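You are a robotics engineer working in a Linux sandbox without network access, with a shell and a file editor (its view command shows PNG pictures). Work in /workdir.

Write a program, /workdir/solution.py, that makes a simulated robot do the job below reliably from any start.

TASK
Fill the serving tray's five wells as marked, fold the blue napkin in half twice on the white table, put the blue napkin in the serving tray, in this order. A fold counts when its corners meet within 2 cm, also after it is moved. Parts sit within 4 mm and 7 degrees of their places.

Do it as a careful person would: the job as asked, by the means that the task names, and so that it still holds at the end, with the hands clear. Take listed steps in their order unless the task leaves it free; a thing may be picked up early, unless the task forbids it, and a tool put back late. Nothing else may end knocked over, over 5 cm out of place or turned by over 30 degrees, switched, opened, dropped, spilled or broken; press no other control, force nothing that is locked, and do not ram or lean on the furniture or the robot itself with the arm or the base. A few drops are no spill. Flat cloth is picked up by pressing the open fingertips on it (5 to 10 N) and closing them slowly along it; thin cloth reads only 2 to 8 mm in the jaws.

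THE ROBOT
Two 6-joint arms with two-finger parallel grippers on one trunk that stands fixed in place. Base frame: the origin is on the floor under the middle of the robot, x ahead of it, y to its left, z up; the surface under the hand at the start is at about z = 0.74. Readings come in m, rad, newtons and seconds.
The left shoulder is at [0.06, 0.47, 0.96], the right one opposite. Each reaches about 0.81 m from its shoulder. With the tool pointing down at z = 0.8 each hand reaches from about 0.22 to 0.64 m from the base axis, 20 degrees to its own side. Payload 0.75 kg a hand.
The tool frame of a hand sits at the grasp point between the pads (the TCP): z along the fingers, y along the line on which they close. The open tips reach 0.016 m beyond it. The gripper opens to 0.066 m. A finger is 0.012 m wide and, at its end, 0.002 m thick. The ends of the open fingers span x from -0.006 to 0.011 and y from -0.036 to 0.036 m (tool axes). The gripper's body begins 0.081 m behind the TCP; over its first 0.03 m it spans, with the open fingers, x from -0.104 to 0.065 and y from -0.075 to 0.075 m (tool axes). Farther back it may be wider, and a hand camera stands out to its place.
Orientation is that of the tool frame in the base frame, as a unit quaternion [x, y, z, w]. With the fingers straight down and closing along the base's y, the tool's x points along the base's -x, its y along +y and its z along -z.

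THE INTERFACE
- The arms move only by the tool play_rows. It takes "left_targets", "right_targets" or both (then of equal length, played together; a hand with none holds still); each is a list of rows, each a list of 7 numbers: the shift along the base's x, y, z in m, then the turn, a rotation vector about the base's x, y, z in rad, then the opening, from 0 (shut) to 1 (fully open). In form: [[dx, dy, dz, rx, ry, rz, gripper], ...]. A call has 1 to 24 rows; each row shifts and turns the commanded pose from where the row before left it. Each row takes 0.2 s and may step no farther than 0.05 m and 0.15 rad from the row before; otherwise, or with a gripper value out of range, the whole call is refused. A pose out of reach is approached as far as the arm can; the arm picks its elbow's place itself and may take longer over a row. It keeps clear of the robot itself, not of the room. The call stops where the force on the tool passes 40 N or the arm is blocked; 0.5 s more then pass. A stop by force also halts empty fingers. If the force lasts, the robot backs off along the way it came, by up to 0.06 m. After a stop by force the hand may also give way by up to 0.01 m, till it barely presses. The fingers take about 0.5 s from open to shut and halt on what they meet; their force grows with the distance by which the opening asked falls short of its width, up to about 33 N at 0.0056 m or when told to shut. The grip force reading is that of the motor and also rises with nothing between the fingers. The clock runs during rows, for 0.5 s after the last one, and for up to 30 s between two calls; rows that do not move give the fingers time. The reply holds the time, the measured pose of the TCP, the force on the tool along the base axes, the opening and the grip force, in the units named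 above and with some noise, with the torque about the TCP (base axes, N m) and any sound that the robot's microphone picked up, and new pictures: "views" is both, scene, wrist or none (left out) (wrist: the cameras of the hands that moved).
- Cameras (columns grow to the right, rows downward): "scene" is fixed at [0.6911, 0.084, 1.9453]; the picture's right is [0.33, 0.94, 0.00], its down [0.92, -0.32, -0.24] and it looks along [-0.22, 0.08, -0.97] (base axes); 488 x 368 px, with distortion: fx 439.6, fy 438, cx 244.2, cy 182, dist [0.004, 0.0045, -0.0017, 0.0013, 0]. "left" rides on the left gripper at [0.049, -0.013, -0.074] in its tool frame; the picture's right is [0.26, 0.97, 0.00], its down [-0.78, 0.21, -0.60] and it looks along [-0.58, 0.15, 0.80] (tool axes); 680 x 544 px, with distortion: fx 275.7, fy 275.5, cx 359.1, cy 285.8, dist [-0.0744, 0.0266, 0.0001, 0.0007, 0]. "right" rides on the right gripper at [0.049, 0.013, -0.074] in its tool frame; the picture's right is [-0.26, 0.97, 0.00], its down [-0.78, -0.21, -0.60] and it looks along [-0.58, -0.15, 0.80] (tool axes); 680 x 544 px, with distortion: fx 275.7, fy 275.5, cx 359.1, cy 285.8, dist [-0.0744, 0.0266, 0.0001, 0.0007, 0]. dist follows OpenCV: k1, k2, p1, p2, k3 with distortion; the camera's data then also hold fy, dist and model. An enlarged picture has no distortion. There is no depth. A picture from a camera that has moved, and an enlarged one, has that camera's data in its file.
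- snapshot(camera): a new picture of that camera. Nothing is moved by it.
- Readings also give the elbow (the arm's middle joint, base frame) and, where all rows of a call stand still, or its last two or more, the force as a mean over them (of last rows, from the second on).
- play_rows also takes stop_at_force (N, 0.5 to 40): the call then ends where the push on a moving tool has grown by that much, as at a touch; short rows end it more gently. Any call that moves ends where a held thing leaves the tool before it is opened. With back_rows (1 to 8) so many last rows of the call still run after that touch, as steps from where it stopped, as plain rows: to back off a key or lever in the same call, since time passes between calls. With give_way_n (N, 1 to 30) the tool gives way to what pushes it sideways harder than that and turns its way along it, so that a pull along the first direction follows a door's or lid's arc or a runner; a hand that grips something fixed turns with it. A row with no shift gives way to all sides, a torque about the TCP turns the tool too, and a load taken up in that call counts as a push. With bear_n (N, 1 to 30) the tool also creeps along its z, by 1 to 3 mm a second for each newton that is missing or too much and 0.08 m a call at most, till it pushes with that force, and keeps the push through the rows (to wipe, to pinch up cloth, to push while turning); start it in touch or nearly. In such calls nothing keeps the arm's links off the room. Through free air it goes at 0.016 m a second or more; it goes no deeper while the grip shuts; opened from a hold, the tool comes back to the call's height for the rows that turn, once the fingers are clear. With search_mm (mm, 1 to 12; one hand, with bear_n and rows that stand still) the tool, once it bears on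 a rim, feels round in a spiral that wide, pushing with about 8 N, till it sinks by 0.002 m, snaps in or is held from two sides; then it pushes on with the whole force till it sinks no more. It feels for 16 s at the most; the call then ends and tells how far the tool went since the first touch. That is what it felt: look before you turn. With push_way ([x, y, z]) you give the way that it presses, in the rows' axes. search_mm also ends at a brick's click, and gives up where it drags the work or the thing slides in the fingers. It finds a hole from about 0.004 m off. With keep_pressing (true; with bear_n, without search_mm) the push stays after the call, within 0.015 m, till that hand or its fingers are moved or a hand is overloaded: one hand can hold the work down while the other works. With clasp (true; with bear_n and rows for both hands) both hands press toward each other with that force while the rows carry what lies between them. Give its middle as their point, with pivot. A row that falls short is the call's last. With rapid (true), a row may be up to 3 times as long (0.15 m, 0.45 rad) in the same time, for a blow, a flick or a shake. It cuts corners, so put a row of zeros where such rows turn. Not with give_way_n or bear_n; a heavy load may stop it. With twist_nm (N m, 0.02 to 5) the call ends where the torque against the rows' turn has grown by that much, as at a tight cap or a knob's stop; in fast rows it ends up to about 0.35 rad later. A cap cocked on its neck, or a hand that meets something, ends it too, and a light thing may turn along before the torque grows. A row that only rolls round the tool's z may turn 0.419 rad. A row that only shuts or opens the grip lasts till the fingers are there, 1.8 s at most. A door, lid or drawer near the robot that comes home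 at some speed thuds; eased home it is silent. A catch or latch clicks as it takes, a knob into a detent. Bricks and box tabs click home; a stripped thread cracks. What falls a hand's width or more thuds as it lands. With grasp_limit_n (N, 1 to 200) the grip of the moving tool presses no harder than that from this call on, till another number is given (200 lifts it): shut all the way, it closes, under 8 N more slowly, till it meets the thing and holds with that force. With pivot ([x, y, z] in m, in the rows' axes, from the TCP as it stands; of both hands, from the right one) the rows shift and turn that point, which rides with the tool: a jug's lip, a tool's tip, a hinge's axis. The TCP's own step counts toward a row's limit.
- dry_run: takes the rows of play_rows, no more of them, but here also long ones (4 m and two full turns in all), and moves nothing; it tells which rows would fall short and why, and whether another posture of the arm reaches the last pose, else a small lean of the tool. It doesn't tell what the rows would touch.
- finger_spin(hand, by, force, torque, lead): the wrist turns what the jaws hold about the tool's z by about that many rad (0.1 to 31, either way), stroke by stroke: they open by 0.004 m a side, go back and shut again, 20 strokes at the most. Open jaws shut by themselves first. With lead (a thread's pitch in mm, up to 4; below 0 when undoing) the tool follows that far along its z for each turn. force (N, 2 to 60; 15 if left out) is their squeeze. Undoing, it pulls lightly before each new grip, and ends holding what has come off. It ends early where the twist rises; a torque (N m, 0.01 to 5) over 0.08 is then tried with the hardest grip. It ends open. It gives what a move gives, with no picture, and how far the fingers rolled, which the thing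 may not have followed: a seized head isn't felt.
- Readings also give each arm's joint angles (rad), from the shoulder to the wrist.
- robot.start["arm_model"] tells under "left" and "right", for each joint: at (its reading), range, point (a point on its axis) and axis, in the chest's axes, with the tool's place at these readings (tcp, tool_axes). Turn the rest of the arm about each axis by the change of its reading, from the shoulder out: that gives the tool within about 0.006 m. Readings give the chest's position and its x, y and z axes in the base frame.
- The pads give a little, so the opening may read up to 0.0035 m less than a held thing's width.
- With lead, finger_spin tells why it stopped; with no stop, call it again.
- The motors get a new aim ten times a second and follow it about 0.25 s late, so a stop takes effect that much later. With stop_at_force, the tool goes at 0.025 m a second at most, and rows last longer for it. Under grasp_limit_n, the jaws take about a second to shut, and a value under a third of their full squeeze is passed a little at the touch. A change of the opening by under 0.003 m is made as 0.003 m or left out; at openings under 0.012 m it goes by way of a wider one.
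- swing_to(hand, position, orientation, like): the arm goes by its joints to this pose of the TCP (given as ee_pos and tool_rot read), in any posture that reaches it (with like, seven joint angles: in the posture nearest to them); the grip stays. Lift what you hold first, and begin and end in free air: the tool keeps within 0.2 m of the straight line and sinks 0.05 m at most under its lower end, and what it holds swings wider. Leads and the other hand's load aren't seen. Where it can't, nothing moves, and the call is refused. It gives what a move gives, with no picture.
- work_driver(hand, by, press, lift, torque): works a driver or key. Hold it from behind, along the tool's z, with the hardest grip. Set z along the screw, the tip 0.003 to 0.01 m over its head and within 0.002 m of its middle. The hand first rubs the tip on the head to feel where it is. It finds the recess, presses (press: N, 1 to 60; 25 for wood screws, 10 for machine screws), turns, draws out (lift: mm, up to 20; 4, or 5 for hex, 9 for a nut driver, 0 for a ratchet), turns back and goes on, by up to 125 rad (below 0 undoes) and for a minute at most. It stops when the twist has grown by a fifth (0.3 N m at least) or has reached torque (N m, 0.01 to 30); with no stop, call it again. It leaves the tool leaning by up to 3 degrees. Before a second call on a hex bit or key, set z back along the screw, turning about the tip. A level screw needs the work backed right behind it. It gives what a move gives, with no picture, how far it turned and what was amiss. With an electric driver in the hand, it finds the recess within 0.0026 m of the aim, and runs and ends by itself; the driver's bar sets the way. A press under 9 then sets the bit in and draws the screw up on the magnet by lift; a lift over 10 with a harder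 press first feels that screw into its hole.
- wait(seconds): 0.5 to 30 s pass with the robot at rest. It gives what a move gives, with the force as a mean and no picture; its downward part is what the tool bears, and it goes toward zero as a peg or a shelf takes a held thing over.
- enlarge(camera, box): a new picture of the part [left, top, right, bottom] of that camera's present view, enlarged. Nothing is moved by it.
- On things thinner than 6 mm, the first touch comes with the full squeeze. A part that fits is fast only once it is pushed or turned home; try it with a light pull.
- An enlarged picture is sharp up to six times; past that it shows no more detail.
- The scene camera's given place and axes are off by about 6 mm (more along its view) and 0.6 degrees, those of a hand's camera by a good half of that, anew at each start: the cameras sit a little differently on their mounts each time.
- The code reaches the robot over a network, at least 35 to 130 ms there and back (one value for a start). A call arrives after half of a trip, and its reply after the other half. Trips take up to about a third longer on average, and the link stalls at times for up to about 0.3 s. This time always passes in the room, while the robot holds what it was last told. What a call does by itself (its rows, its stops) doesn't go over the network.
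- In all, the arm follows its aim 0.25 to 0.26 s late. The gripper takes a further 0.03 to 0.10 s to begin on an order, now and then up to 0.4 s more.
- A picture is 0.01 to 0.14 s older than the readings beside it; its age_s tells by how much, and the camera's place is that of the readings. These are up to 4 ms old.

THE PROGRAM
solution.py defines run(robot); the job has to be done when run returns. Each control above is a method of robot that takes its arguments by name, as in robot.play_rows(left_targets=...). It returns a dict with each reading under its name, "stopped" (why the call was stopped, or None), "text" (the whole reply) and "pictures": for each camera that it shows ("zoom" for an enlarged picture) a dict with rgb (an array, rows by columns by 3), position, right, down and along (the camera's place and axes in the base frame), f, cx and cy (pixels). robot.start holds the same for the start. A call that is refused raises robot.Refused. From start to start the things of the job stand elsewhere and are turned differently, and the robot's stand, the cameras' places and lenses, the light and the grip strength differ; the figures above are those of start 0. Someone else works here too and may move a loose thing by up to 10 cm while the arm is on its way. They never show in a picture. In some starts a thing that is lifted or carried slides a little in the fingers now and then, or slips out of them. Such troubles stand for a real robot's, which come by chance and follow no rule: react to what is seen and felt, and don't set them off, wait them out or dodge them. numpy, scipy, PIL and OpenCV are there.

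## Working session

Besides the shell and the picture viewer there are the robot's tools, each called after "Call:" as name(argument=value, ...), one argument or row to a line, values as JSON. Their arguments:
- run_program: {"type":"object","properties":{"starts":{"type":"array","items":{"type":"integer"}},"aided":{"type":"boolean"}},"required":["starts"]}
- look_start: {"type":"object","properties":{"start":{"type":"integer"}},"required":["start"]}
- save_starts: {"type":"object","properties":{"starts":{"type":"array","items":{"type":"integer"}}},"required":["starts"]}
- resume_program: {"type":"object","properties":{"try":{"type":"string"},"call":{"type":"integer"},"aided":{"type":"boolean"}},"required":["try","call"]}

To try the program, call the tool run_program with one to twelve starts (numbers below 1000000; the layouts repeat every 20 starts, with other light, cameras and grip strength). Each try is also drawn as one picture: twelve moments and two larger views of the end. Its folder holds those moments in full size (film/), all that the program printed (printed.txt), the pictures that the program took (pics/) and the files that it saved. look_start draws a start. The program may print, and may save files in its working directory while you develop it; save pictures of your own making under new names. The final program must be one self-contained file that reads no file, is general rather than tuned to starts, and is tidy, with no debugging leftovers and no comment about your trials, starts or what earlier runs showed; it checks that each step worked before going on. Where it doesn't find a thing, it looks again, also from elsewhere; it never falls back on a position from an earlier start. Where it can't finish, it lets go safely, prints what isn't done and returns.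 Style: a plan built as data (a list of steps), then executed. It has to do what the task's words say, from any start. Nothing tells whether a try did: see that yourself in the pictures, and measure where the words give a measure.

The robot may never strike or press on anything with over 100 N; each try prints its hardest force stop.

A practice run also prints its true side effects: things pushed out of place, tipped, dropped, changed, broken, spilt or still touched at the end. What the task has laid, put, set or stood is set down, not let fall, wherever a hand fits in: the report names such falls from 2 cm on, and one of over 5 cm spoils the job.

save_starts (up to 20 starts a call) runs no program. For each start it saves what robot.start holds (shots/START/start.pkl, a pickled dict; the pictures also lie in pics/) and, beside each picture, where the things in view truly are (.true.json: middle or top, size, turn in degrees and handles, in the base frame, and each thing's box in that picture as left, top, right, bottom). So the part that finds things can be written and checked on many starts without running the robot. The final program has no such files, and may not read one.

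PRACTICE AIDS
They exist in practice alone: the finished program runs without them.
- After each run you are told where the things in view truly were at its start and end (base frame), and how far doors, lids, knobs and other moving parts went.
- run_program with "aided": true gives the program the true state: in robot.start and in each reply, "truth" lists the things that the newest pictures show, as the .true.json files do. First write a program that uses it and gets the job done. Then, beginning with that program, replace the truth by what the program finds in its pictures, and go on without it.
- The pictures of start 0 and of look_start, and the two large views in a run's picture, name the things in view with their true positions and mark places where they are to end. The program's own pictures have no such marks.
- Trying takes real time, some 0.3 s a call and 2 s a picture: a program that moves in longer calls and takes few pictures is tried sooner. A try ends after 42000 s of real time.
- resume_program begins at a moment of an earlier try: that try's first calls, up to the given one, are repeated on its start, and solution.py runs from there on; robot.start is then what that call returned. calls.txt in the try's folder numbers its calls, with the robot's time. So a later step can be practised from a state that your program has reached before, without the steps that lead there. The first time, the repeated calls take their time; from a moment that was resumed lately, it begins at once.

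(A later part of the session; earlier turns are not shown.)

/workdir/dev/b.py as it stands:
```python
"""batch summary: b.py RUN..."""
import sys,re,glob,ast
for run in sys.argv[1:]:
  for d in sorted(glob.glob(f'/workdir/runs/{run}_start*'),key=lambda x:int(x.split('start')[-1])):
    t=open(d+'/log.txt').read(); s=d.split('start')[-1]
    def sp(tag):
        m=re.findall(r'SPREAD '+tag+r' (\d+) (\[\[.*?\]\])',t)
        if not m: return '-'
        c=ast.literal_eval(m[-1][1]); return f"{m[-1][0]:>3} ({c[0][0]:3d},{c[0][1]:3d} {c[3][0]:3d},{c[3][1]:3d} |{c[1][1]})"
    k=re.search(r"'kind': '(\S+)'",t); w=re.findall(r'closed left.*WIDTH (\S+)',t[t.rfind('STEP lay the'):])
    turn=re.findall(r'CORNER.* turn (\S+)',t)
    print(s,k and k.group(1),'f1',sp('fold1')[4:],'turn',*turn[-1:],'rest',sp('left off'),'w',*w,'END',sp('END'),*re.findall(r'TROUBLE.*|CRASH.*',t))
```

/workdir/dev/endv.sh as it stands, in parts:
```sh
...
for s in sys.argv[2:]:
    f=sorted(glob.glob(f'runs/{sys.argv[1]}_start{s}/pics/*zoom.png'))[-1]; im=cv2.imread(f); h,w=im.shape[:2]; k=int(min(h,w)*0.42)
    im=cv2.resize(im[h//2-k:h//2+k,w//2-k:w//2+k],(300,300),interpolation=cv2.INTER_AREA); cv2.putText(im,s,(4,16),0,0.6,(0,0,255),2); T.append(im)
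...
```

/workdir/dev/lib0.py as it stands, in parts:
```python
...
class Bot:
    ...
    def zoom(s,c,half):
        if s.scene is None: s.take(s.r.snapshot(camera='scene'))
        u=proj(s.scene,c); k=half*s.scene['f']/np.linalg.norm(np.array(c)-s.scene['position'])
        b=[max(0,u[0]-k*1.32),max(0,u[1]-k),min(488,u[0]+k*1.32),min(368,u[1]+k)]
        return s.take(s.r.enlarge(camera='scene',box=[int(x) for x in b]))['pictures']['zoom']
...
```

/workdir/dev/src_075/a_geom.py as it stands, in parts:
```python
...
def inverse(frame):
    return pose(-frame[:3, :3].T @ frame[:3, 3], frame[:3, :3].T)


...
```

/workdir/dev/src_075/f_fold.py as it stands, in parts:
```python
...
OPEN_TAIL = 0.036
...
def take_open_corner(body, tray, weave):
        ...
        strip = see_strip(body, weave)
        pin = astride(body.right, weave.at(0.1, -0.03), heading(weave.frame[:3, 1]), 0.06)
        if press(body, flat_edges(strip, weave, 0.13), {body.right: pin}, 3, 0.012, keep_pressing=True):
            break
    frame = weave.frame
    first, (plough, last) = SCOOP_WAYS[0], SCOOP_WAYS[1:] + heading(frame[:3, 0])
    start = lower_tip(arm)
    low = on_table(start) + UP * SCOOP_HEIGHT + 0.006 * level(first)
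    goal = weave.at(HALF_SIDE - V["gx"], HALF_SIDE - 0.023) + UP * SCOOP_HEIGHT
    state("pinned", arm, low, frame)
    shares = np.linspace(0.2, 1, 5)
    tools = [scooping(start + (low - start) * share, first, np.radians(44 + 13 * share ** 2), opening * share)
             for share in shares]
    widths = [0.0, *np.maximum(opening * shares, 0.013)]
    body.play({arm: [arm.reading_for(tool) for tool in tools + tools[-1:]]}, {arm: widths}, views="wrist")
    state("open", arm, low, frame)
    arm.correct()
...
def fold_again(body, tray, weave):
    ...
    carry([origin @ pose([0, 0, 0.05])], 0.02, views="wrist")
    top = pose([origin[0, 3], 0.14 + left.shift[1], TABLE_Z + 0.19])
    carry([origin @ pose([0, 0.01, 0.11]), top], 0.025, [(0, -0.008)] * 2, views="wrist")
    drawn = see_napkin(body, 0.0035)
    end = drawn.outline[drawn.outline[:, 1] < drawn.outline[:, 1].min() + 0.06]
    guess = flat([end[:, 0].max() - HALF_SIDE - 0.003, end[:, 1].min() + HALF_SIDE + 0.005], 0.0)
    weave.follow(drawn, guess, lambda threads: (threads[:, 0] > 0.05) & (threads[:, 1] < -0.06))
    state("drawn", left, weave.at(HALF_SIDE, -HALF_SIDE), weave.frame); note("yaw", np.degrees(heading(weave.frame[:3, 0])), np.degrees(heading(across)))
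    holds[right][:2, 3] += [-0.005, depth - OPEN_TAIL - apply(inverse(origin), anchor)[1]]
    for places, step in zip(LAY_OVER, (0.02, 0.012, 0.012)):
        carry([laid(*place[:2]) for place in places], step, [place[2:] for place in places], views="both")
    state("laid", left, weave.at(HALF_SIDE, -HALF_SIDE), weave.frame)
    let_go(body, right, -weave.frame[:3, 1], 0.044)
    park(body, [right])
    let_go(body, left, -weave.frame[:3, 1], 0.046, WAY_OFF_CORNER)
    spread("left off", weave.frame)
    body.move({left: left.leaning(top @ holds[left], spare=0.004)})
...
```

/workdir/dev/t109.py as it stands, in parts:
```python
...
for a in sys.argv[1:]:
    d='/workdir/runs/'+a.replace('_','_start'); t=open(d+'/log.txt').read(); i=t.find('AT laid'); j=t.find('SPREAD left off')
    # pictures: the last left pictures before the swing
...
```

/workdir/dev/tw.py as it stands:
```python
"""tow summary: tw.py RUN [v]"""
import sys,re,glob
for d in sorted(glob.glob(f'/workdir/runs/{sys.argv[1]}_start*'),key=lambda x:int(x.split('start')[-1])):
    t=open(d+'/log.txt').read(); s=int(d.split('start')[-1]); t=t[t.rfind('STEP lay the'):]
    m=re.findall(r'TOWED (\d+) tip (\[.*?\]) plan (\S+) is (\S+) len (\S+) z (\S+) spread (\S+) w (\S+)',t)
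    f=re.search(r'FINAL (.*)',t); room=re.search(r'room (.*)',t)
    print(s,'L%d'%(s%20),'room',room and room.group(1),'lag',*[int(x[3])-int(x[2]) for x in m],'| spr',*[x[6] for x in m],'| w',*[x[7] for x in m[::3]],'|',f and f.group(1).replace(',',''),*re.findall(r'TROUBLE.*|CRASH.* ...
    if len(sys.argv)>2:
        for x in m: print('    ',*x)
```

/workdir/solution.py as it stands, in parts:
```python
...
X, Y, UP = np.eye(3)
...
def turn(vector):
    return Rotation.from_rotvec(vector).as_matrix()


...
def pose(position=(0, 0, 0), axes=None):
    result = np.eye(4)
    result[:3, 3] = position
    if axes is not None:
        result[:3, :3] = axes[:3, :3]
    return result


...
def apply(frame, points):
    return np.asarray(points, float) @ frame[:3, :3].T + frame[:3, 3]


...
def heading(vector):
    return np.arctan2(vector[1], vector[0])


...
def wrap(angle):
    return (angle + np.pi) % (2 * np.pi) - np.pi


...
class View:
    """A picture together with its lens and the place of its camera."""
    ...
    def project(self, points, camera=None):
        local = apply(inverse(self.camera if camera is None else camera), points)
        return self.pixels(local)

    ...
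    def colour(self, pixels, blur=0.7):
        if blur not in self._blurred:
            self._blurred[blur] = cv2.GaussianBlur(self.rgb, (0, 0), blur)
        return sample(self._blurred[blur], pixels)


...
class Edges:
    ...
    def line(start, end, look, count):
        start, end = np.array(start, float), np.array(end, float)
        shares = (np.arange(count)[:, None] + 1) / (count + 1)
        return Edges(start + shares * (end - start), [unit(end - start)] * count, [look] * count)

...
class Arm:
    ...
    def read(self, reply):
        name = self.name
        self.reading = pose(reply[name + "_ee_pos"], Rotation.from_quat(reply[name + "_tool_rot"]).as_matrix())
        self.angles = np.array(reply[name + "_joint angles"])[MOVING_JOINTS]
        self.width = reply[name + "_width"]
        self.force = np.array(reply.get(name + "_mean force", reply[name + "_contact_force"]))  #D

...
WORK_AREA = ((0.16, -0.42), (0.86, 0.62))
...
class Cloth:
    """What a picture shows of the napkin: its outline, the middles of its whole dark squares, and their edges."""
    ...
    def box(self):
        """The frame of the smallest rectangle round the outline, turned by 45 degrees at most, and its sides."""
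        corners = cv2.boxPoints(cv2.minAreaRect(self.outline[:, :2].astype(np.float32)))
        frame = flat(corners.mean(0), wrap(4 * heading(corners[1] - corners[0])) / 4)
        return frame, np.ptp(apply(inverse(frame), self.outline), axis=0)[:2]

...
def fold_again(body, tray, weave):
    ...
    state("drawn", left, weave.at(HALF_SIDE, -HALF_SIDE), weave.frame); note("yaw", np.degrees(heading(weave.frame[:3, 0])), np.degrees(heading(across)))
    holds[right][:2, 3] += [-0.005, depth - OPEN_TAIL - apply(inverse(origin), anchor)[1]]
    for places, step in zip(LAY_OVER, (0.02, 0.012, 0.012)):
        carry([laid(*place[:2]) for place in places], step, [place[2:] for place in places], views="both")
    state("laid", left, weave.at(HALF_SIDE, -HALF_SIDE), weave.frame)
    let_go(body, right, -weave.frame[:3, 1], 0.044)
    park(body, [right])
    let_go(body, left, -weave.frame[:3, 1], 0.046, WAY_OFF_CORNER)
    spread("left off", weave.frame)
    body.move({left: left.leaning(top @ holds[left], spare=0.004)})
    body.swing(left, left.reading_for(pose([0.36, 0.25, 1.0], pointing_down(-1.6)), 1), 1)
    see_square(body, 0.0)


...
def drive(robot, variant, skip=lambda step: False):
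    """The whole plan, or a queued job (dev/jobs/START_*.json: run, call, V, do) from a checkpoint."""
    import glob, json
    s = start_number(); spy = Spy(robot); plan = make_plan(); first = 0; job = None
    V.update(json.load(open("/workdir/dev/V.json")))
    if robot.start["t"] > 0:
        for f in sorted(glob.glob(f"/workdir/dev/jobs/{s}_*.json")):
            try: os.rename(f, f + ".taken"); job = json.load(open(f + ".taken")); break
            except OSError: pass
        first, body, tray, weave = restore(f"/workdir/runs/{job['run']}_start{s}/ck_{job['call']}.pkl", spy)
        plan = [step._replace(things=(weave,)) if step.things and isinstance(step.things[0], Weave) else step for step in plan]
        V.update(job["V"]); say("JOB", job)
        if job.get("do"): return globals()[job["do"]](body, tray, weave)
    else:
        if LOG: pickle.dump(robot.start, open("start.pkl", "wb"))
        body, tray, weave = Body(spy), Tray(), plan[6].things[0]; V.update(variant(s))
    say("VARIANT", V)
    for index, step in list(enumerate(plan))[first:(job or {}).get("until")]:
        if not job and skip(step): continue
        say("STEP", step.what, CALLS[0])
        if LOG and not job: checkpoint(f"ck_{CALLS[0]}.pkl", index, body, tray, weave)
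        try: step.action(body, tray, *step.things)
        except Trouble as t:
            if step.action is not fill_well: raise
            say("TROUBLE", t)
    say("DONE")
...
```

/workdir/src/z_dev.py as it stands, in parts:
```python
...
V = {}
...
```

View /workdir/dev/t.png

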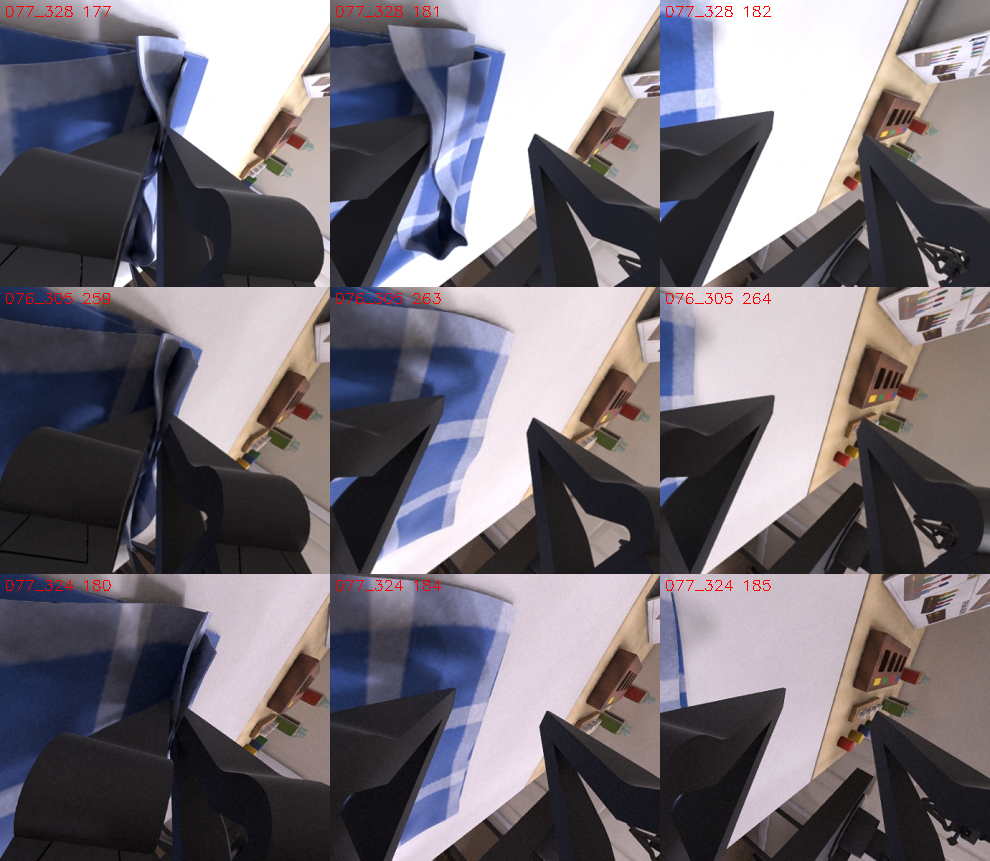

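```bash
cd /workdir; cat > dev/t110.py <<'E'
"""plan views of the stack before the carry and at the end, turned so that the closed corner is top left; 1.5 px per mm, ticks 10 mm"""
import sys,re,glob,cv2,json,runpy,numpy as np,ast
m=runpy.run_path('/workdir/solution.py'); globals().update({k:v for k,v in m.items() if not k.startswith('__')})
def load(f):
    j=json.load(open(f[:-3]+'json')); j['rgb']=cv2.imread(f)[...,::-1]; return View(j)
T=[]
for a in sys.argv[1:]:
    d='/workdir/runs/'+a.replace('_','_start'); t=open(d+'/log.txt').read(); Z=sorted(glob.glob(d+'/pics/*zoom.png')); col=[]
    for f,tag,h in ((Z[-3],'left off',0.747),(Z[-1],'END',0.753)):
        v=load(f); c=Cloth(v,h,WORK_AREA); fr,_=c.box(); at=np.array(ast.literal_eval(re.findall('SPREAD '+tag+r'.* at (\[.*?\])',t)[-1]))/1e3
        k=round(wrap(heading(at-fr[:2,3])+np.pi/4-heading(fr[:3,0]))/(np.pi/2)); fr=fr@pose(axes=turn(UP*k*np.pi/2))
        ys,xs=np.mgrid[0:120,0:330]/1.5e3; P=apply(fr,np.stack([xs-0.11,-0.035-ys,0*xs+h-0.74],-1)); im=v.colour(v.project(P),0.5); im=np.clip(im*235/np.percentile(im,97),0,255).astype(np.uint8)[...,::-1].copy()
        for y in range(0,120,15): cv2.line(im,(0,y),(8,y),(0,0,255),1)
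        cv2.putText(im,a+' '+tag,(100,14),0,0.45,(0,255,255),1); col.append(im)
    T.append(np.vstack(col+[np.zeros((6,330,3),np.uint8)]))
T+=[0*T[0]]*(-len(T)%4); cv2.imwrite('/workdir/dev/t.png',np.vstack([np.hstack(T[i:i+4]) for i in range(0,len(T),4)]))
E
python3 dev/t110.py $(ls -d runs/077_* | sed 's/runs.//;s/start//')
```

```text
(no output)
```

View /workdir/dev/t.png

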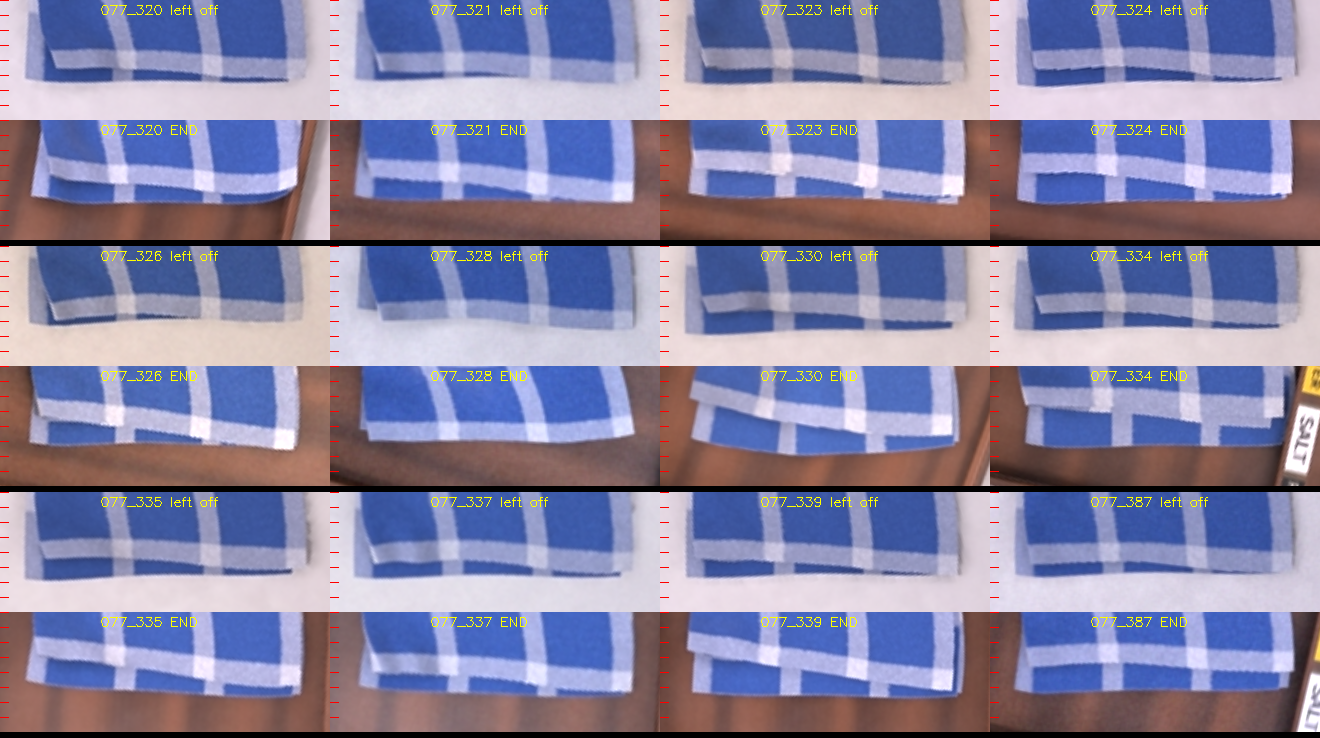

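```bash
cd /workdir; python3 - <<'E'
s=open('src/f_fold.py').read()
s=s.replace('HALF_SIDE - V["gx"]','HALF_SIDE - 0.038')
s=s.replace('''depth - OPEN_TAIL - apply(inverse(origin), anchor)[1]]''','''depth - OPEN_TAIL - V["lead"] - apply(inverse(origin), anchor)[1]]''')
open('src/f_fold.py','w').write(s)
E
echo '{"dx":-0.003,"dy":-0.008,"tows":6,"lead":0.01}' > dev/V.json
echo 'def trial(robot): drive(robot, lambda s: {"lead": (0.010, 0.017)[s % 2], "kind": ("l10", "l17")[s % 2]})' > dev/e34.py; dev/build.sh dev/e34.py
```

```text
built
```

Call:
run_program(
  starts=[340,345,351,352,356,354,407,353,358,349,342,357],
  aided=true,
)

```text
start 340: the program ran to its end; ended at 297 s after 162 calls; force stops 0; side effects: none; picture: runs/083_start340/film.png
truly, at the start (base frame, m): serving tray middle [0.568, 0.34, 0.756], turned 86.0 degrees; juice glass middle [0.585, 0.424, 0.786], turned 86.0 degrees; green dip pot middle [0.676, 0.372, 0.769], turned 86.0 degrees; yellow butter pot middle [0.668, 0.272, 0.767], turned 86.0 degrees; white salt shaker middle [0.571, 0.245, 0.773], turned 86.0 degrees; black pepper shaker middle [0.578, 0.329, 0.773], turned 86.0 degrees; blue napkin middle [0.445, -0.02, 0.74], its own corners [[0.261, 0.169, 0.741], [0.259, -0.194, 0.741], [0.62, -0.203, 0.741], [0.622, 0.161, 0.741]], 100% lying open; white table top [0.52, 0.13, 0.74], turned -90.0 degrees; serving tray top [0.61, 0.337, 0.746], turned 86.0 degrees
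truly, at the end (base frame, m): serving tray middle [0.568, 0.34, 0.756], turned 86.0 degrees; juice glass middle [0.433, 0.238, 0.798], turned 61.0 degrees; green dip pot middle [0.438, 0.307, 0.781], turned 50.0 degrees; yellow butter pot middle [0.442, 0.37, 0.779], turned 102.0 degrees; white salt shaker middle [0.448, 0.423, 0.785], turned 122.0 degrees; black pepper shaker middle [0.452, 0.47, 0.785], turned 111.0 degrees; blue napkin middle [0.628, 0.351, 0.754], its own corners [[0.69, 0.247, 0.749], [0.687, 0.245, 0.747], [0.682, 0.243, 0.747], [0.68, 0.25, 0.748]], 22% lying open; white table top [0.52, 0.13, 0.74], turned -90.0 degrees; serving tray top [0.61, 0.337, 0.746], turned 86.0 degrees; yellow screw cap middle [0.28, -0.493, 0.757], turned 0.0 degrees; blue screw cap middle [0.28, -0.558, 0.757], turned 0.0 degrees; red screw cap middle [0.28, -0.428, 0.757], turned 0.0 degrees; white dripper middle [0.355, -0.501, 0.76], turned 0.0 degrees; white dripper middle [0.355, -0.549, 0.76], turned 0.0 degrees; green screw cap middle [0.28, -0.623, 0.757], turned 0.0 degrees; white dripper middle [0.355, -0.453, 0.76], turned 0.0 degrees

start 345: the program ran to its end; ended at 280 s after 152 calls; force stops 0; side effects: none; picture: runs/083_start345/film.png
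truly, at the start (base frame, m): serving tray middle [0.476, 0.392, 0.756], turned 81.0 degrees; juice glass middle [0.499, 0.475, 0.786], turned 81.0 degrees; green dip pot middle [0.586, 0.416, 0.769], turned 81.0 degrees; yellow butter pot middle [0.57, 0.317, 0.767], turned 81.0 degrees; white salt shaker middle [0.471, 0.297, 0.773], turned 81.0 degrees; black pepper shaker middle [0.484, 0.381, 0.773], turned 81.0 degrees; blue napkin middle [0.479, -0.053, 0.74], its own corners [[0.296, 0.136, 0.741], [0.293, -0.227, 0.741], [0.653, -0.236, 0.741], [0.656, 0.127, 0.741]], 100% lying open; white table top [0.57, 0.13, 0.74], turned -90.0 degrees; serving tray top [0.517, 0.386, 0.746], turned 81.0 degrees
truly, at the end (base frame, m): serving tray middle [0.476, 0.392, 0.756], turned 81.0 degrees; juice glass middle [0.331, 0.302, 0.798], turned 44.0 degrees; green dip pot middle [0.344, 0.369, 0.781], turned 44.0 degrees; yellow butter pot middle [0.352, 0.432, 0.779], turned 94.0 degrees; white salt shaker middle [0.36, 0.484, 0.785], turned 119.0 degrees; black pepper shaker middle [0.368, 0.53, 0.785], turned 106.0 degrees; blue napkin middle [0.518, 0.397, 0.754], its own corners [[0.547, 0.273, 0.747], [0.564, 0.294, 0.747], [0.559, 0.292, 0.748], [0.541, 0.277, 0.747]], 21% lying open; white table top [0.57, 0.13, 0.74], turned -90.0 degrees; serving tray top [0.517, 0.386, 0.746], turned 81.0 degrees; yellow screw cap middle [0.33, -0.493, 0.757], turned 0.0 degrees; blue screw cap middle [0.33, -0.558, 0.757], turned 0.0 degrees; red screw cap middle [0.33, -0.428, 0.757], turned 0.0 degrees; green screw cap middle [0.33, -0.623, 0.757], turned 0.0 degrees; white dripper middle [0.405, -0.549, 0.76], turned 0.0 degrees; dripper stand middle [0.405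, -0.525, 0.748], turned -90.0 degrees; white dripper middle [0.405, -0.597, 0.76], turned 0.0 degrees

start 351: the program ran to its end; ended at 302 s after 167 calls; force stops 0; side effects: none; picture: runs/083_start351/film.png
truly, at the start (base frame, m): serving tray middle [0.527, 0.384, 0.756], turned 85.0 degrees; juice glass middle [0.544, 0.468, 0.786], turned 85.0 degrees; green dip pot middle [0.635, 0.415, 0.769], turned 85.0 degrees; yellow butter pot middle [0.627, 0.316, 0.767], turned 85.0 degrees; white salt shaker middle [0.529, 0.289, 0.773], turned 85.0 degrees; black pepper shaker middle [0.536, 0.373, 0.773], turned 85.0 degrees; blue napkin middle [0.467, -0.003, 0.74], its own corners [[0.259, 0.158, 0.741], [0.308, -0.202, 0.741], [0.665, -0.159, 0.741], [0.616, 0.201, 0.741]], 100% lying open; white table top [0.52, 0.18, 0.74], turned -90.0 degrees; serving tray top [0.569, 0.381, 0.746], turned 85.0 degrees; red screw cap middle [0.28, -0.378, 0.757], turned 0.0 degrees
truly, at the end (base frame, m): serving tray middle [0.527, 0.384, 0.756], turned 85.0 degrees; juice glass middle [0.389, 0.283, 0.798], turned 49.0 degrees; green dip pot middle [0.397, 0.352, 0.781], turned 50.0 degrees; yellow butter pot middle [0.401, 0.415, 0.779], turned 100.0 degrees; white salt shaker middle [0.407, 0.468, 0.785], turned 109.0 degrees; black pepper shaker middle [0.411, 0.515, 0.785], turned 111.0 degrees; blue napkin middle [0.585, 0.397, 0.753], its own corners [[0.658, 0.298, 0.749], [0.655, 0.296, 0.747], [0.649, 0.297, 0.748], [0.65, 0.3, 0.749]], 23% lying open; white table top [0.52, 0.18, 0.74], turned -90.0 degrees; serving tray top [0.569, 0.381, 0.746], turned 85.0 degrees; blue screw cap middle [0.28, -0.508, 0.757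], turned 0.0 degrees; green screw cap middle [0.28, -0.573, 0.757], turned 0.0 degrees; yellow screw cap middle [0.28, -0.443, 0.757], turned 0.0 degrees; white dripper middle [0.355, -0.499, 0.76], turned 0.0 degrees; white dripper middle [0.355, -0.547, 0.76], turned 0.0 degrees; white dripper middle [0.355, -0.451, 0.76], turned 0.0 degrees; red screw cap middle [0.28, -0.378, 0.757], turned 0.0 degrees

start 352: the program ran to its end; ended at 325 s after 180 calls; force stops 0; side effects: none; picture: runs/083_start352/film.png
truly, at the start (base frame, m): serving tray middle [0.477, 0.351, 0.756], turned -92.0 degrees; juice glass middle [0.464, 0.266, 0.786], turned -92.0 degrees; green dip pot middle [0.37, 0.315, 0.769], turned -92.0 degrees; yellow butter pot middle [0.374, 0.415, 0.767], turned -92.0 degrees; white salt shaker middle [0.47, 0.446, 0.773], turned -92.0 degrees; black pepper shaker middle [0.467, 0.361, 0.773], turned -92.0 degrees; blue napkin middle [0.453, -0.127, 0.74], its own corners [[0.232, 0.016, 0.741], [0.311, -0.338, 0.741], [0.664, -0.266, 0.741], [0.585, 0.088, 0.741]], 100% lying open; white table top [0.52, 0.08, 0.74], turned -90.0 degrees; serving tray top [0.435, 0.353, 0.746], turned -92.0 degrees
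truly, at the end (base frame, m): serving tray middle [0.477, 0.351, 0.756], turned -92.0 degrees; juice glass middle [0.608, 0.458, 0.798], turned -68.0 degrees; green dip pot middle [0.607, 0.389, 0.781], turned -91.0 degrees; yellow butter pot middle [0.605, 0.326, 0.779], turned -91.0 degrees; white salt shaker middle [0.603, 0.273, 0.785], turned -89.0 degrees; black pepper shaker middle [0.601, 0.225, 0.785], turned -115.0 degrees; blue napkin middle [0.434, 0.36, 0.749], its own corners [[0.341, 0.284, 0.749], [0.335, 0.277, 0.747], [0.337, 0.282, 0.748], [0.341, 0.293, 0.749]], 27% lying open; white table top [0.52, 0.08, 0.74], turned -90.0 degrees; serving tray top [0.436, 0.352, 0.746], turned -92.0 degrees; yellow screw cap middle [0.28, -0.543, 0.757], turned 0.0 degrees; red screw cap middle [0.28, -0.478, 0.757], turned 0.0 degrees; blue screw cap middle [0.28, -0.608, 0.757], turned 0.0 degrees; white dripper middle [0.355, -0.503, 0.76], turned 0.0 degrees; white dripper middle [0.355, -0.551, 0.76], turned 0.0 degrees; white dripper middle [0.355, -0.599, 0.76], turned 0.0 degrees; dripper stand middle [0.355, -0.575, 0.748], turned -90.0 degrees
Trying again: the pepper shaker or the tray has moved.

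start 356: the program ran to its end; ended at 358 s after 199 calls; force stops 0; side effects: none; picture: runs/083_start356/film.png
truly, at the start (base frame, m): serving tray middle [0.528, 0.376, 0.756], turned -81.0 degrees; juice glass middle [0.53, 0.291, 0.786], turned -81.0 degrees; green dip pot middle [0.43, 0.321, 0.769], turned -81.0 degrees; yellow butter pot middle [0.415, 0.42, 0.767], turned -81.0 degrees; white salt shaker middle [0.504, 0.469, 0.773], turned -81.0 degrees; black pepper shaker middle [0.516, 0.385, 0.773], turned -81.0 degrees; blue napkin middle [0.451, -0.076, 0.74], its own corners [[0.287, 0.13, 0.741], [0.25, -0.231, 0.741], [0.607, -0.275, 0.741], [0.644, 0.086, 0.741]], 100% lying open; white table top [0.52, 0.13, 0.74], turned -90.0 degrees; serving tray top [0.487, 0.37, 0.746], turned -81.0 degrees
truly, at the end (base frame, m): serving tray middle [0.53, 0.376, 0.756], turned -82.0 degrees; juice glass middle [0.64, 0.507, 0.798], turned -58.0 degrees; green dip pot middle [0.649, 0.437, 0.781], turned 39.0 degrees; yellow butter pot middle [0.659, 0.374, 0.779], turned -71.0 degrees; white salt shaker middle [0.666, 0.322, 0.785], turned -163.0 degrees; black pepper shaker middle [0.675, 0.274, 0.785], turned -92.0 degrees; blue napkin middle [0.484, 0.37, 0.749], its own corners [[0.413, 0.272, 0.748], [0.402, 0.27, 0.747], [0.403, 0.275, 0.748], [0.411, 0.282, 0.749]], 27% lying open; white table top [0.52, 0.13, 0.74], turned -90.0 degrees; serving tray top [0.488, 0.37, 0.746], turned -82.0 degrees; yellow screw cap middle [0.28, -0.493, 0.757], turned 0.0 degrees; blue screw cap middle [0.28, -0.558, 0.757], turned 0.0 degrees; red screw cap middle [0.28, -0.428, 0.757], turned 0.0 degrees; white dripper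 middle [0.355, -0.501, 0.76], turned 0.0 degrees; green screw cap middle [0.28, -0.623, 0.757], turned 0.0 degrees; white dripper middle [0.355, -0.549, 0.76], turned 0.0 degrees; white dripper middle [0.355, -0.453, 0.76], turned 0.0 degrees
Trying again: the pepper shaker is caught on the rim.

start 354: the program ran to its end; ended at 297 s after 166 calls; force stops 0; side effects: none; picture: runs/083_start354/film.png
truly, at the start (base frame, m): serving tray middle [0.528, 0.38, 0.756], turned -174.0 degrees; juice glass middle [0.442, 0.38, 0.786], turned -174.0 degrees; green dip pot middle [0.476, 0.48, 0.769], turned -174.0 degrees; yellow butter pot middle [0.576, 0.491, 0.767], turned -174.0 degrees; white salt shaker middle [0.621, 0.4, 0.773], turned -174.0 degrees; black pepper shaker middle [0.537, 0.391, 0.773], turned -174.0 degrees; blue napkin middle [0.434, -0.046, 0.74], its own corners [[0.232, 0.123, 0.741], [0.268, -0.239, 0.741], [0.627, -0.209, 0.741], [0.59, 0.152, 0.741]], 100% lying open; white table top [0.52, 0.13, 0.74], turned -90.0 degrees; serving tray top [0.523, 0.421, 0.746], turned -174.0 degrees
truly, at the end (base frame, m): serving tray middle [0.528, 0.38, 0.756], turned -174.0 degrees; juice glass middle [0.654, 0.265, 0.798], turned -173.0 degrees; green dip pot middle [0.583, 0.257, 0.781], turned 150.0 degrees; yellow butter pot middle [0.521, 0.25, 0.779], turned 163.0 degrees; white salt shaker middle [0.47, 0.245, 0.785], turned 161.0 degrees; black pepper shaker middle [0.423, 0.238, 0.785], turned 162.0 degrees; blue napkin middle [0.452, -0.015, 0.744], its own corners [[0.563, -0.086, 0.742], [0.553, -0.067, 0.741], [0.553, -0.072, 0.741], [0.554, -0.088, 0.741]], 27% lying open; white table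 top [0.52, 0.13, 0.74], turned -90.0 degrees; serving tray top [0.523, 0.421, 0.746], turned -174.0 degrees; yellow screw cap middle [0.28, -0.493, 0.757], turned 0.0 degrees; red screw cap middle [0.28, -0.428, 0.757], turned 0.0 degrees; blue screw cap middle [0.28, -0.558, 0.757], turned 0.0 degrees; white dripper middle [0.355, -0.501, 0.76], turned 0.0 degrees; white dripper middle [0.355, -0.453, 0.76], turned 0.0 degrees; white dripper middle [0.355, -0.549, 0.76], turned 0.0 degrees; green screw cap middle [0.28, -0.623, 0.757], turned 0.0 degrees

start 407: the program ran to its end; ended at 336 s after 177 calls; force stops 0; side effects: none; picture: runs/083_start407/film.png
truly, at the start (base frame, m): serving tray middle [0.461, 0.385, 0.756], turned 177.0 degrees; juice glass middle [0.377, 0.399, 0.786], turned 177.0 degrees; green dip pot middle [0.427, 0.492, 0.769], turned 177.0 degrees; yellow butter pot middle [0.526, 0.487, 0.767], turned 177.0 degrees; white salt shaker middle [0.557, 0.39, 0.773], turned 177.0 degrees; black pepper shaker middle [0.472, 0.394, 0.773], turned 177.0 degrees; blue napkin middle [0.481, -0.078, 0.74], its own corners [[0.306, 0.119, 0.741], [0.288, -0.244, 0.741], [0.647, -0.268, 0.741], [0.665, 0.094, 0.741]], 100% lying open; white table top [0.57, 0.13, 0.74], turned -90.0 degrees; serving tray top [0.463, 0.426, 0.746], turned 177.0 degrees
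truly, at the end (base frame, m): serving tray middle [0.461, 0.385, 0.756], turned 177.0 degrees; juice glass middle [0.566, 0.251, 0.798], turned 179.0 degrees; green dip pot middle [0.498, 0.254, 0.781], turned 140.0 degrees; yellow butter pot middle [0.436, 0.257, 0.779], turned 153.0 degrees; white salt shaker middle [0.382, 0.261, 0.785], turned 153.0 degrees; black pepper shaker middle [0.334, 0.263, 0.785], turned 151.0 degrees; blue napkin middle [0.434, 0.444, 0.749], its own corners [[0.319, 0.386, 0.747], [0.322, 0.389, 0.747], [0.326, 0.401, 0.748], [0.323, 0.399, 0.749]], 26% lying open; white table top [0.57, 0.13, 0.74], turned -90.0 degrees; serving tray top [0.463, 0.426, 0.746], turned 177.0 degrees; yellow screw cap middle [0.33, -0.493, 0.757], turned 0.0 degrees; blue screw cap middle [0.33, -0.558, 0.757], turned 0.0 degrees; red screw cap middle [0.33, -0.428, 0.757], turned 0.0 degrees; green screw cap middle [0.33, -0.623, 0.757], turned 0.0 degrees; white dripper middle [0.405, -0.501, 0.76], turned 0.0 degrees; white dripper middle [0.405, -0.549, 0.76], turned 0.0 degrees; dripper stand middle [0.405, -0.525, 0.748], turned -90.0 degrees
Trying again: the pepper shaker or the tray has moved.

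start 353: the program ran to its end; ended at 297 s after 152 calls; force stops 0; side effects: none; picture: runs/083_start353/film.png
truly, at the start (base frame, m): serving tray middle [0.611, 0.399, 0.756], turned 2.0 degrees; juice glass middle [0.696, 0.392, 0.786], turned 2.0 degrees; green dip pot middle [0.655, 0.296, 0.769], turned 2.0 degrees; yellow butter pot middle [0.555, 0.292, 0.767], turned 2.0 degrees; white salt shaker middle [0.516, 0.385, 0.773], turned 2.0 degrees; black pepper shaker middle [0.601, 0.388, 0.773], turned 2.0 degrees; blue napkin middle [0.434, -0.015, 0.74], its own corners [[0.254, 0.178, 0.741], [0.245, -0.185, 0.741], [0.605, -0.201, 0.741], [0.614, 0.162, 0.741]], 100% lying open; white table top [0.52, 0.18, 0.74], turned -90.0 degrees; serving tray top [0.612, 0.357, 0.746], turned 2.0 degrees
truly, at the end (base frame, m): serving tray middle [0.611, 0.399, 0.756], turned 2.0 degrees; juice glass middle [0.492, 0.522, 0.798], turned 14.0 degrees; green dip pot middle [0.563, 0.525, 0.781], turned 43.0 degrees; yellow butter pot middle [0.626, 0.528, 0.779], turned 24.0 degrees; white salt shaker middle [0.677, 0.529, 0.785], turned 27.0 degrees; black pepper shaker middle [0.727, 0.531, 0.785], turned 16.0 degrees; blue napkin middle [0.615, 0.354, 0.749], its own corners [[0.539, 0.257, 0.749], [0.534, 0.255, 0.747], [0.535, 0.266, 0.748], [0.538, 0.265, 0.748]], 26% lying open; white table top [0.52, 0.18, 0.74], turned -90.0 degrees; serving tray top [0.612, 0.357, 0.746], turned 2.0 degrees; blue screw cap middle [0.28, -0.508, 0.757], turned 0.0 degrees; yellow screw cap middle [0.28, -0.443, 0.757], turned 0.0 degrees; green screw cap middle [0.28, -0.573, 0.757], turned 0.0 degrees; red screw cap middle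 [0.28, -0.378, 0.757], turned 0.0 degrees; white dripper middle [0.355, -0.499, 0.76], turned 0.0 degrees; white dripper middle [0.355, -0.451, 0.76], turned 0.0 degrees; white dripper middle [0.355, -0.547, 0.76], turned 0.0 degrees

start 358: the program ran to its end; ended at 323 s after 175 calls; force stops 0; side effects: none; picture: runs/083_start358/film.png
truly, at the start (base frame, m): serving tray middle [0.462, 0.382, 0.756], turned -13.0 degrees; juice glass middle [0.543, 0.354, 0.786], turned -13.0 degrees; green dip pot middle [0.478, 0.271, 0.769], turned -13.0 degrees; yellow butter pot middle [0.381, 0.293, 0.767], turned -13.0 degrees; white salt shaker middle [0.367, 0.393, 0.773], turned -13.0 degrees; black pepper shaker middle [0.45, 0.374, 0.773], turned -13.0 degrees; blue napkin middle [0.491, -0.081, 0.74], its own corners [[0.293, 0.093, 0.741], [0.32, -0.269, 0.741], [0.679, -0.249, 0.741], [0.652, 0.113, 0.741]], 100% lying open; white table top [0.57, 0.13, 0.74], turned -90.0 degrees; serving tray top [0.453, 0.342, 0.746], turned -13.0 degrees
truly, at the end (base frame, m): serving tray middle [0.462, 0.382, 0.756], turned -12.0 degrees; juice glass middle [0.379, 0.532, 0.798], turned 12.0 degrees; green dip pot middle [0.448, 0.517, 0.781], turned 20.0 degrees; yellow butter pot middle [0.509, 0.504, 0.779], turned 22.0 degrees; white salt shaker middle [0.559, 0.492, 0.785], turned 0.0 degrees; black pepper shaker middle [0.606, 0.482, 0.785], turned -1.0 degrees; blue napkin middle [0.443, 0.358, 0.749], its own corners [[0.327, 0.306, 0.747], [0.327, 0.318, 0.747], [0.33, 0.323, 0.748], [0.33, 0.319, 0.748]], 27% lying open; white table top [0.57, 0.13, 0.74], turned -90.0 degrees; serving tray top [0.453, 0.342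, 0.746], turned -12.0 degrees; yellow screw cap middle [0.33, -0.493, 0.757], turned 0.0 degrees; blue screw cap middle [0.33, -0.558, 0.757], turned 0.0 degrees; red screw cap middle [0.33, -0.428, 0.757], turned 0.0 degrees; green screw cap middle [0.33, -0.623, 0.757], turned 0.0 degrees; white dripper middle [0.405, -0.501, 0.76], turned 0.0 degrees; white dripper middle [0.405, -0.549, 0.76], turned 0.0 degrees; dripper stand middle [0.405, -0.525, 0.748], turned -90.0 degrees
Trying again: the dip pot or the tray has moved.

start 349: the program ran to its end; ended at 353 s after 201 calls; force stops 0; side effects: none; picture: runs/083_start349/film.png
truly, at the start (base frame, m): serving tray middle [0.446, 0.347, 0.756], turned -91.0 degrees; juice glass middle [0.434, 0.262, 0.786], turned -91.0 degrees; green dip pot middle [0.34, 0.309, 0.769], turned -91.0 degrees; yellow butter pot middle [0.342, 0.409, 0.767], turned -91.0 degrees; white salt shaker middle [0.438, 0.442, 0.773], turned -91.0 degrees; black pepper shaker middle [0.436, 0.357, 0.773], turned -91.0 degrees; blue napkin middle [0.462, -0.107, 0.74], its own corners [[0.293, 0.095, 0.741], [0.264, -0.267, 0.741], [0.623, -0.302, 0.741], [0.651, 0.06, 0.741]], 100% lying open; white table top [0.52, 0.08, 0.74], turned -90.0 degrees; serving tray top [0.405, 0.348, 0.746], turned -91.0 degrees
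truly, at the end (base frame, m): serving tray middle [0.446, 0.347, 0.756], turned -91.0 degrees; juice glass middle [0.576, 0.456, 0.798], turned -69.0 degrees; green dip pot middle [0.574, 0.387, 0.781], turned -160.0 degrees; yellow butter pot middle [0.575, 0.324, 0.779], turned -90.0 degrees; white salt shaker middle [0.573, 0.271, 0.785], turned -105.0 degrees; black pepper shaker middle [0.57, 0.223, 0.785], turned -90.0 degrees; blue napkin middle [0.406, 0.357, 0.749], its own corners [[0.313, 0.275, 0.749], [0.309, 0.278, 0.747], [0.312, 0.286, 0.748], [0.311, 0.284, 0.749]], 26% lying open; white table top [0.52, 0.08, 0.74], turned -90.0 degrees; serving tray top [0.405, 0.348, 0.746], turned -91.0 degrees; red screw cap middle [0.28, -0.478, 0.757], turned 0.0 degrees; yellow screw cap middle [0.28, -0.543, 0.757], turned 0.0 degrees; white dripper middle [0.355, -0.503, 0.76], turned 0.0 degrees; white dripper middle [0.355, -0.551, 0.76], turned 0.0 degrees; blue screw cap middle [0.28, -0.608, 0.757], turned 0.0 degrees; white dripper middle [0.355, -0.599, 0.76], turned 0.0 degrees; dripper stand middle [0.355, -0.575, 0.748], turned -90.0 degrees
Trying again: the dip pot or the tray has moved.
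Trying again: the juice glass or the tray has moved.

start 342: the program ran to its end; ended at 408 s after 211 calls; force stops 0; side effects: none; picture: runs/083_start342/film.png
truly, at the start (base frame, m): serving tray middle [0.565, 0.343, 0.756], turned -88.0 degrees; juice glass middle [0.557, 0.258, 0.786], turned -88.0 degrees; green dip pot middle [0.461, 0.3, 0.769], turned -88.0 degrees; yellow butter pot middle [0.458, 0.4, 0.767], turned -88.0 degrees; white salt shaker middle [0.552, 0.438, 0.773], turned -88.0 degrees; black pepper shaker middle [0.554, 0.353, 0.773], turned -88.0 degrees; blue napkin middle [0.442, -0.074, 0.74], its own corners [[0.27, 0.125, 0.741], [0.247, -0.237, 0.741], [0.606, -0.266, 0.741], [0.628, 0.096, 0.741]], 100% lying open; white table top [0.52, 0.13, 0.74], turned -90.0 degrees; serving tray top [0.523, 0.342, 0.746], turned -88.0 degrees
truly, at the end (base frame, m): serving tray middle [0.565, 0.343, 0.756], turned -88.0 degrees; juice glass middle [0.689, 0.459, 0.798], turned -80.0 degrees; green dip pot middle [0.692, 0.39, 0.781], turned -96.0 degrees; yellow butter pot middle [0.693, 0.328, 0.779], turned -88.0 degrees; white salt shaker middle [0.694, 0.274, 0.785], turned -127.0 degrees; black pepper shaker middle [0.697, 0.227, 0.785], turned -101.0 degrees; blue napkin middle [0.51, 0.349, 0.749], its own corners [[0.41, 0.269, 0.749], [0.412, 0.276, 0.747], [0.415, 0.279, 0.748], [0.412, 0.279, 0.749]], 26% lying open; white table top [0.52, 0.13, 0.74], turned -90.0 degrees; serving tray top [0.523, 0.342, 0.746], turned -88.0 degrees; yellow screw cap middle [0.28, -0.493, 0.757], turned 0.0 degrees; blue screw cap middle [0.28, -0.558, 0.757], turned 0.0 degrees; red screw cap middle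 [0.28, -0.428, 0.757], turned 0.0 degrees; white dripper middle [0.355, -0.501, 0.76], turned 0.0 degrees; white dripper middle [0.355, -0.549, 0.76], turned 0.0 degrees; green screw cap middle [0.28, -0.623, 0.757], turned 0.0 degrees; white dripper middle [0.355, -0.453, 0.76], turned 0.0 degrees
Trying again: an arm was stopped on its way (stopped in row 5 (left hand): the held thing left the tool; the commanded pose is now the measured one).
The salt shaker has fallen over.
The salt shaker has fallen over.
The salt shaker has fallen over.
The salt shaker has fallen over.

start 357: the program ran to its end; ended at 356 s after 188 calls; force stops 0; side effects: none; picture: runs/083_start357/film.png
truly, at the start (base frame, m): serving tray middle [0.561, 0.351, 0.756], turned 78.0 degrees; juice glass middle [0.588, 0.432, 0.786], turned 78.0 degrees; green dip pot middle [0.672, 0.369, 0.769], turned 78.0 degrees; yellow butter pot middle [0.652, 0.271, 0.767], turned 78.0 degrees; white salt shaker middle [0.552, 0.256, 0.773], turned 78.0 degrees; black pepper shaker middle [0.569, 0.339, 0.773], turned 78.0 degrees; blue napkin middle [0.495, -0.02, 0.74], its own corners [[0.311, 0.169, 0.741], [0.309, -0.194, 0.741], [0.67, -0.203, 0.741], [0.672, 0.161, 0.741]], 100% lying open; white table top [0.57, 0.13, 0.74], turned -90.0 degrees; serving tray top [0.602, 0.343, 0.746], turned 78.0 degrees
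truly, at the end (base frame, m): serving tray middle [0.561, 0.351, 0.756], turned 78.0 degrees; juice glass middle [0.412, 0.268, 0.798], turned 54.0 degrees; green dip pot middle [0.427, 0.336, 0.781], turned 101.0 degrees; yellow butter pot middle [0.441, 0.397, 0.779], turned 93.0 degrees; white salt shaker middle [0.452, 0.448, 0.785], turned 103.0 degrees; black pepper shaker middle [0.462, 0.496, 0.785], turned 103.0 degrees; blue napkin middle [0.614, 0.357, 0.754], its own corners [[0.644, 0.231, 0.747], [0.657, 0.251, 0.747], [0.65, 0.249, 0.748], [0.637, 0.238, 0.747]], 21% lying open; white table top [0.57, 0.13, 0.74], turned -90.0 degrees; serving tray top [0.602, 0.343, 0.746], turned 78.0 degrees; yellow screw cap middle [0.33, -0.493, 0.757], turned 0.0 degrees; blue screw cap middle [0.33, -0.558, 0.757], turned 0.0 degrees; red screw cap middle [0.33, -0.428, 0.757], turned 0.0 degrees; green screw cap middle [0.33, -0.623, 0.757], turned 0.0 degrees; white dripper middle [0.405, -0.501, 0.76], turned 0.0 degrees; white dripper middle [0.405, -0.453, 0.76], turned 0.0 degrees; white dripper middle [0.405, -0.549, 0.76], turned 0.0 degrees
Trying again: the dip pot or the tray has moved.
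```

```bash
cd /workdir; python3 dev/b.py 083; python3 dev/tw.py 083 | cut -d'|' -f1,4; python3 dev/t110.py $(ls -d runs/083_* | sed 's/runs.//;s/start//')
```

```text
340 l10 f1 (  3,367 -12,363 |2) turn rest  10 (  9,  2  -1,  1 |2) w 3.9 END  11 (  6,  3  -5,  6 |1)
342 l10 f1 (  3,367 -11,362 |2) turn rest  13 ( 11, -4   1, -5 |2) w 3.3 END  11 ( -4, -9  -2,  2 |-2)
345 l17 f1 (  2,368 -10,363 |3) turn rest  25 ( 10,-21   1,-21 |2) w 3.1 END  29 (-15,-20 -21,-16 |1)
349 l17 f1 (  5,370  -8,367 |2) turn rest  13 ( 12,  2   2,  1 |2) w 3.7 END  11 (  2, -7   1,  2 |-4)
351 l17 f1 (  3,365 -11,362 |2) turn rest  12 ( 11,  2   1,  1 |2) w 4.6 END   9 (  6,  1  -2,  4 |-1)
352 l10 f1 (  2,366  -9,362 |3) turn rest  11 (  7,  2  -3,  0 |2) w 5.0 END  17 (  5,  5   5, 14 |-3)
353 l17 f1 (  4,369  -9,364 |2) turn rest  13 ( 12,  3   2,  2 |2) w 2.5 END  11 (  5, -4   4,  5 |-6)
354 l10 f1 (  1,369  -8,364 |2) turn rest  22 (  8,-18  -1,-19 |3) w END - TROUBLE the folded napkin is not caught
356 l10 f1 (  4,365  -9,362 |1) turn rest  13 ( 10,  7   0,  5 |1) w 4.3 END  15 ( 11, -1   9,  9 |-3)
357 l17 f1 ( -1,369 -13,364 |2) turn rest  23 ( 11,-19   1,-19 |2) w 4.8 END  24 (-10,-19 -17,-12 |1)
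358 l10 f1 (  5,367  -8,364 |1) turn rest  17 ( 15,  4   3,  1 |1) w 3.2 END  18 ( -2,-15   2, -2 |-3)
407 l17 f1 (  8,369 -11,367 |1) turn rest  14 ( 13,  1   2, -2 |1) w 3.7 END  17 ( -5, -9  -1,  4 |-6)
340 L0 room 45 104 lag 0 0 2 18 11 11 6 | seated 5 margins [52 13] [49 35] sides [180 180] off [9 -5] turn -2
342 L2 room 40 70 lag 1 -3 -5 -12 -13 -12 -8 | seated 5 margins [29 2] [47 31] sides [178 186] off [-13 -4] turn -10
345 L5 room 43 105 lag 2 -2 -3 -2 0 -1 -2 | seated 5 margins [36 21] [54 20] sides [179 185] off [-6 2] turn -10
349 L9 room 41 70 lag 0 0 -6 -8 -7 -4 -4 | seated 5 margins [37 22] [55 20] sides [181 183] off [-5 8] turn -4
351 L11 room 45 99 lag 4 4 8 15 11 11 10 | seated 5 margins [63 16] [40 33] sides [180 180] off [15 3] turn -1
352 L12 room 41 70 lag 2 -1 -1 -10 -8 -5 -3 | seated 5 margins [39 18] [54 27] sides [183 187] off [-9 3] turn -2
353 L13 room 39 70 lag 2 1 3 5 3 3 5 | seated 5 margins [45 15] [46 21] sides [183 183] off [2 -3] turn 5
354 L14 room None lag | None TROUBLE the folded napkin is not caught
356 L16 room 40 70 lag 1 0 2 -4 -3 -1 -1 | seated 5 margins [48 13] [49 29] sides [186 185] off [-6 -5] turn -1
357 L17 room 44 107 lag 2 0 -1 11 8 6 1 | seated 5 margins [44 15] [47 34] sides [180 182] off [3 -1] turn -7
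358 L18 room 40 99 lag -1 -5 -7 -20 -18 -15 -11 | seated 5 margins [27 24] [53 1] sides [183 183] off [-17 0] turn -10
407 L7 room 41 162 lag -1 -20 -30 -28 -15 -22 -17 | seated 5 margins [61 -9] [1 25] sides [186 189] off [-30 -8] turn -16Traceback (most recent call last):
  File "/workdir/dev/t110.py", line 10, in <module>
    v=load(f); c=Cloth(v,h,WORK_AREA); fr,_=c.box(); at=np.array(ast.literal_eval(re.findall('SPREAD '+tag+r'.* at (\[.*?\])',t)[-1]))/1e3
                                                                                  ~~~~~~~~~~~~~~~~~~~~~~~~~~~~~~~~~~~~~~~~~~~~~~^^^^
IndexError: list index out of range
```

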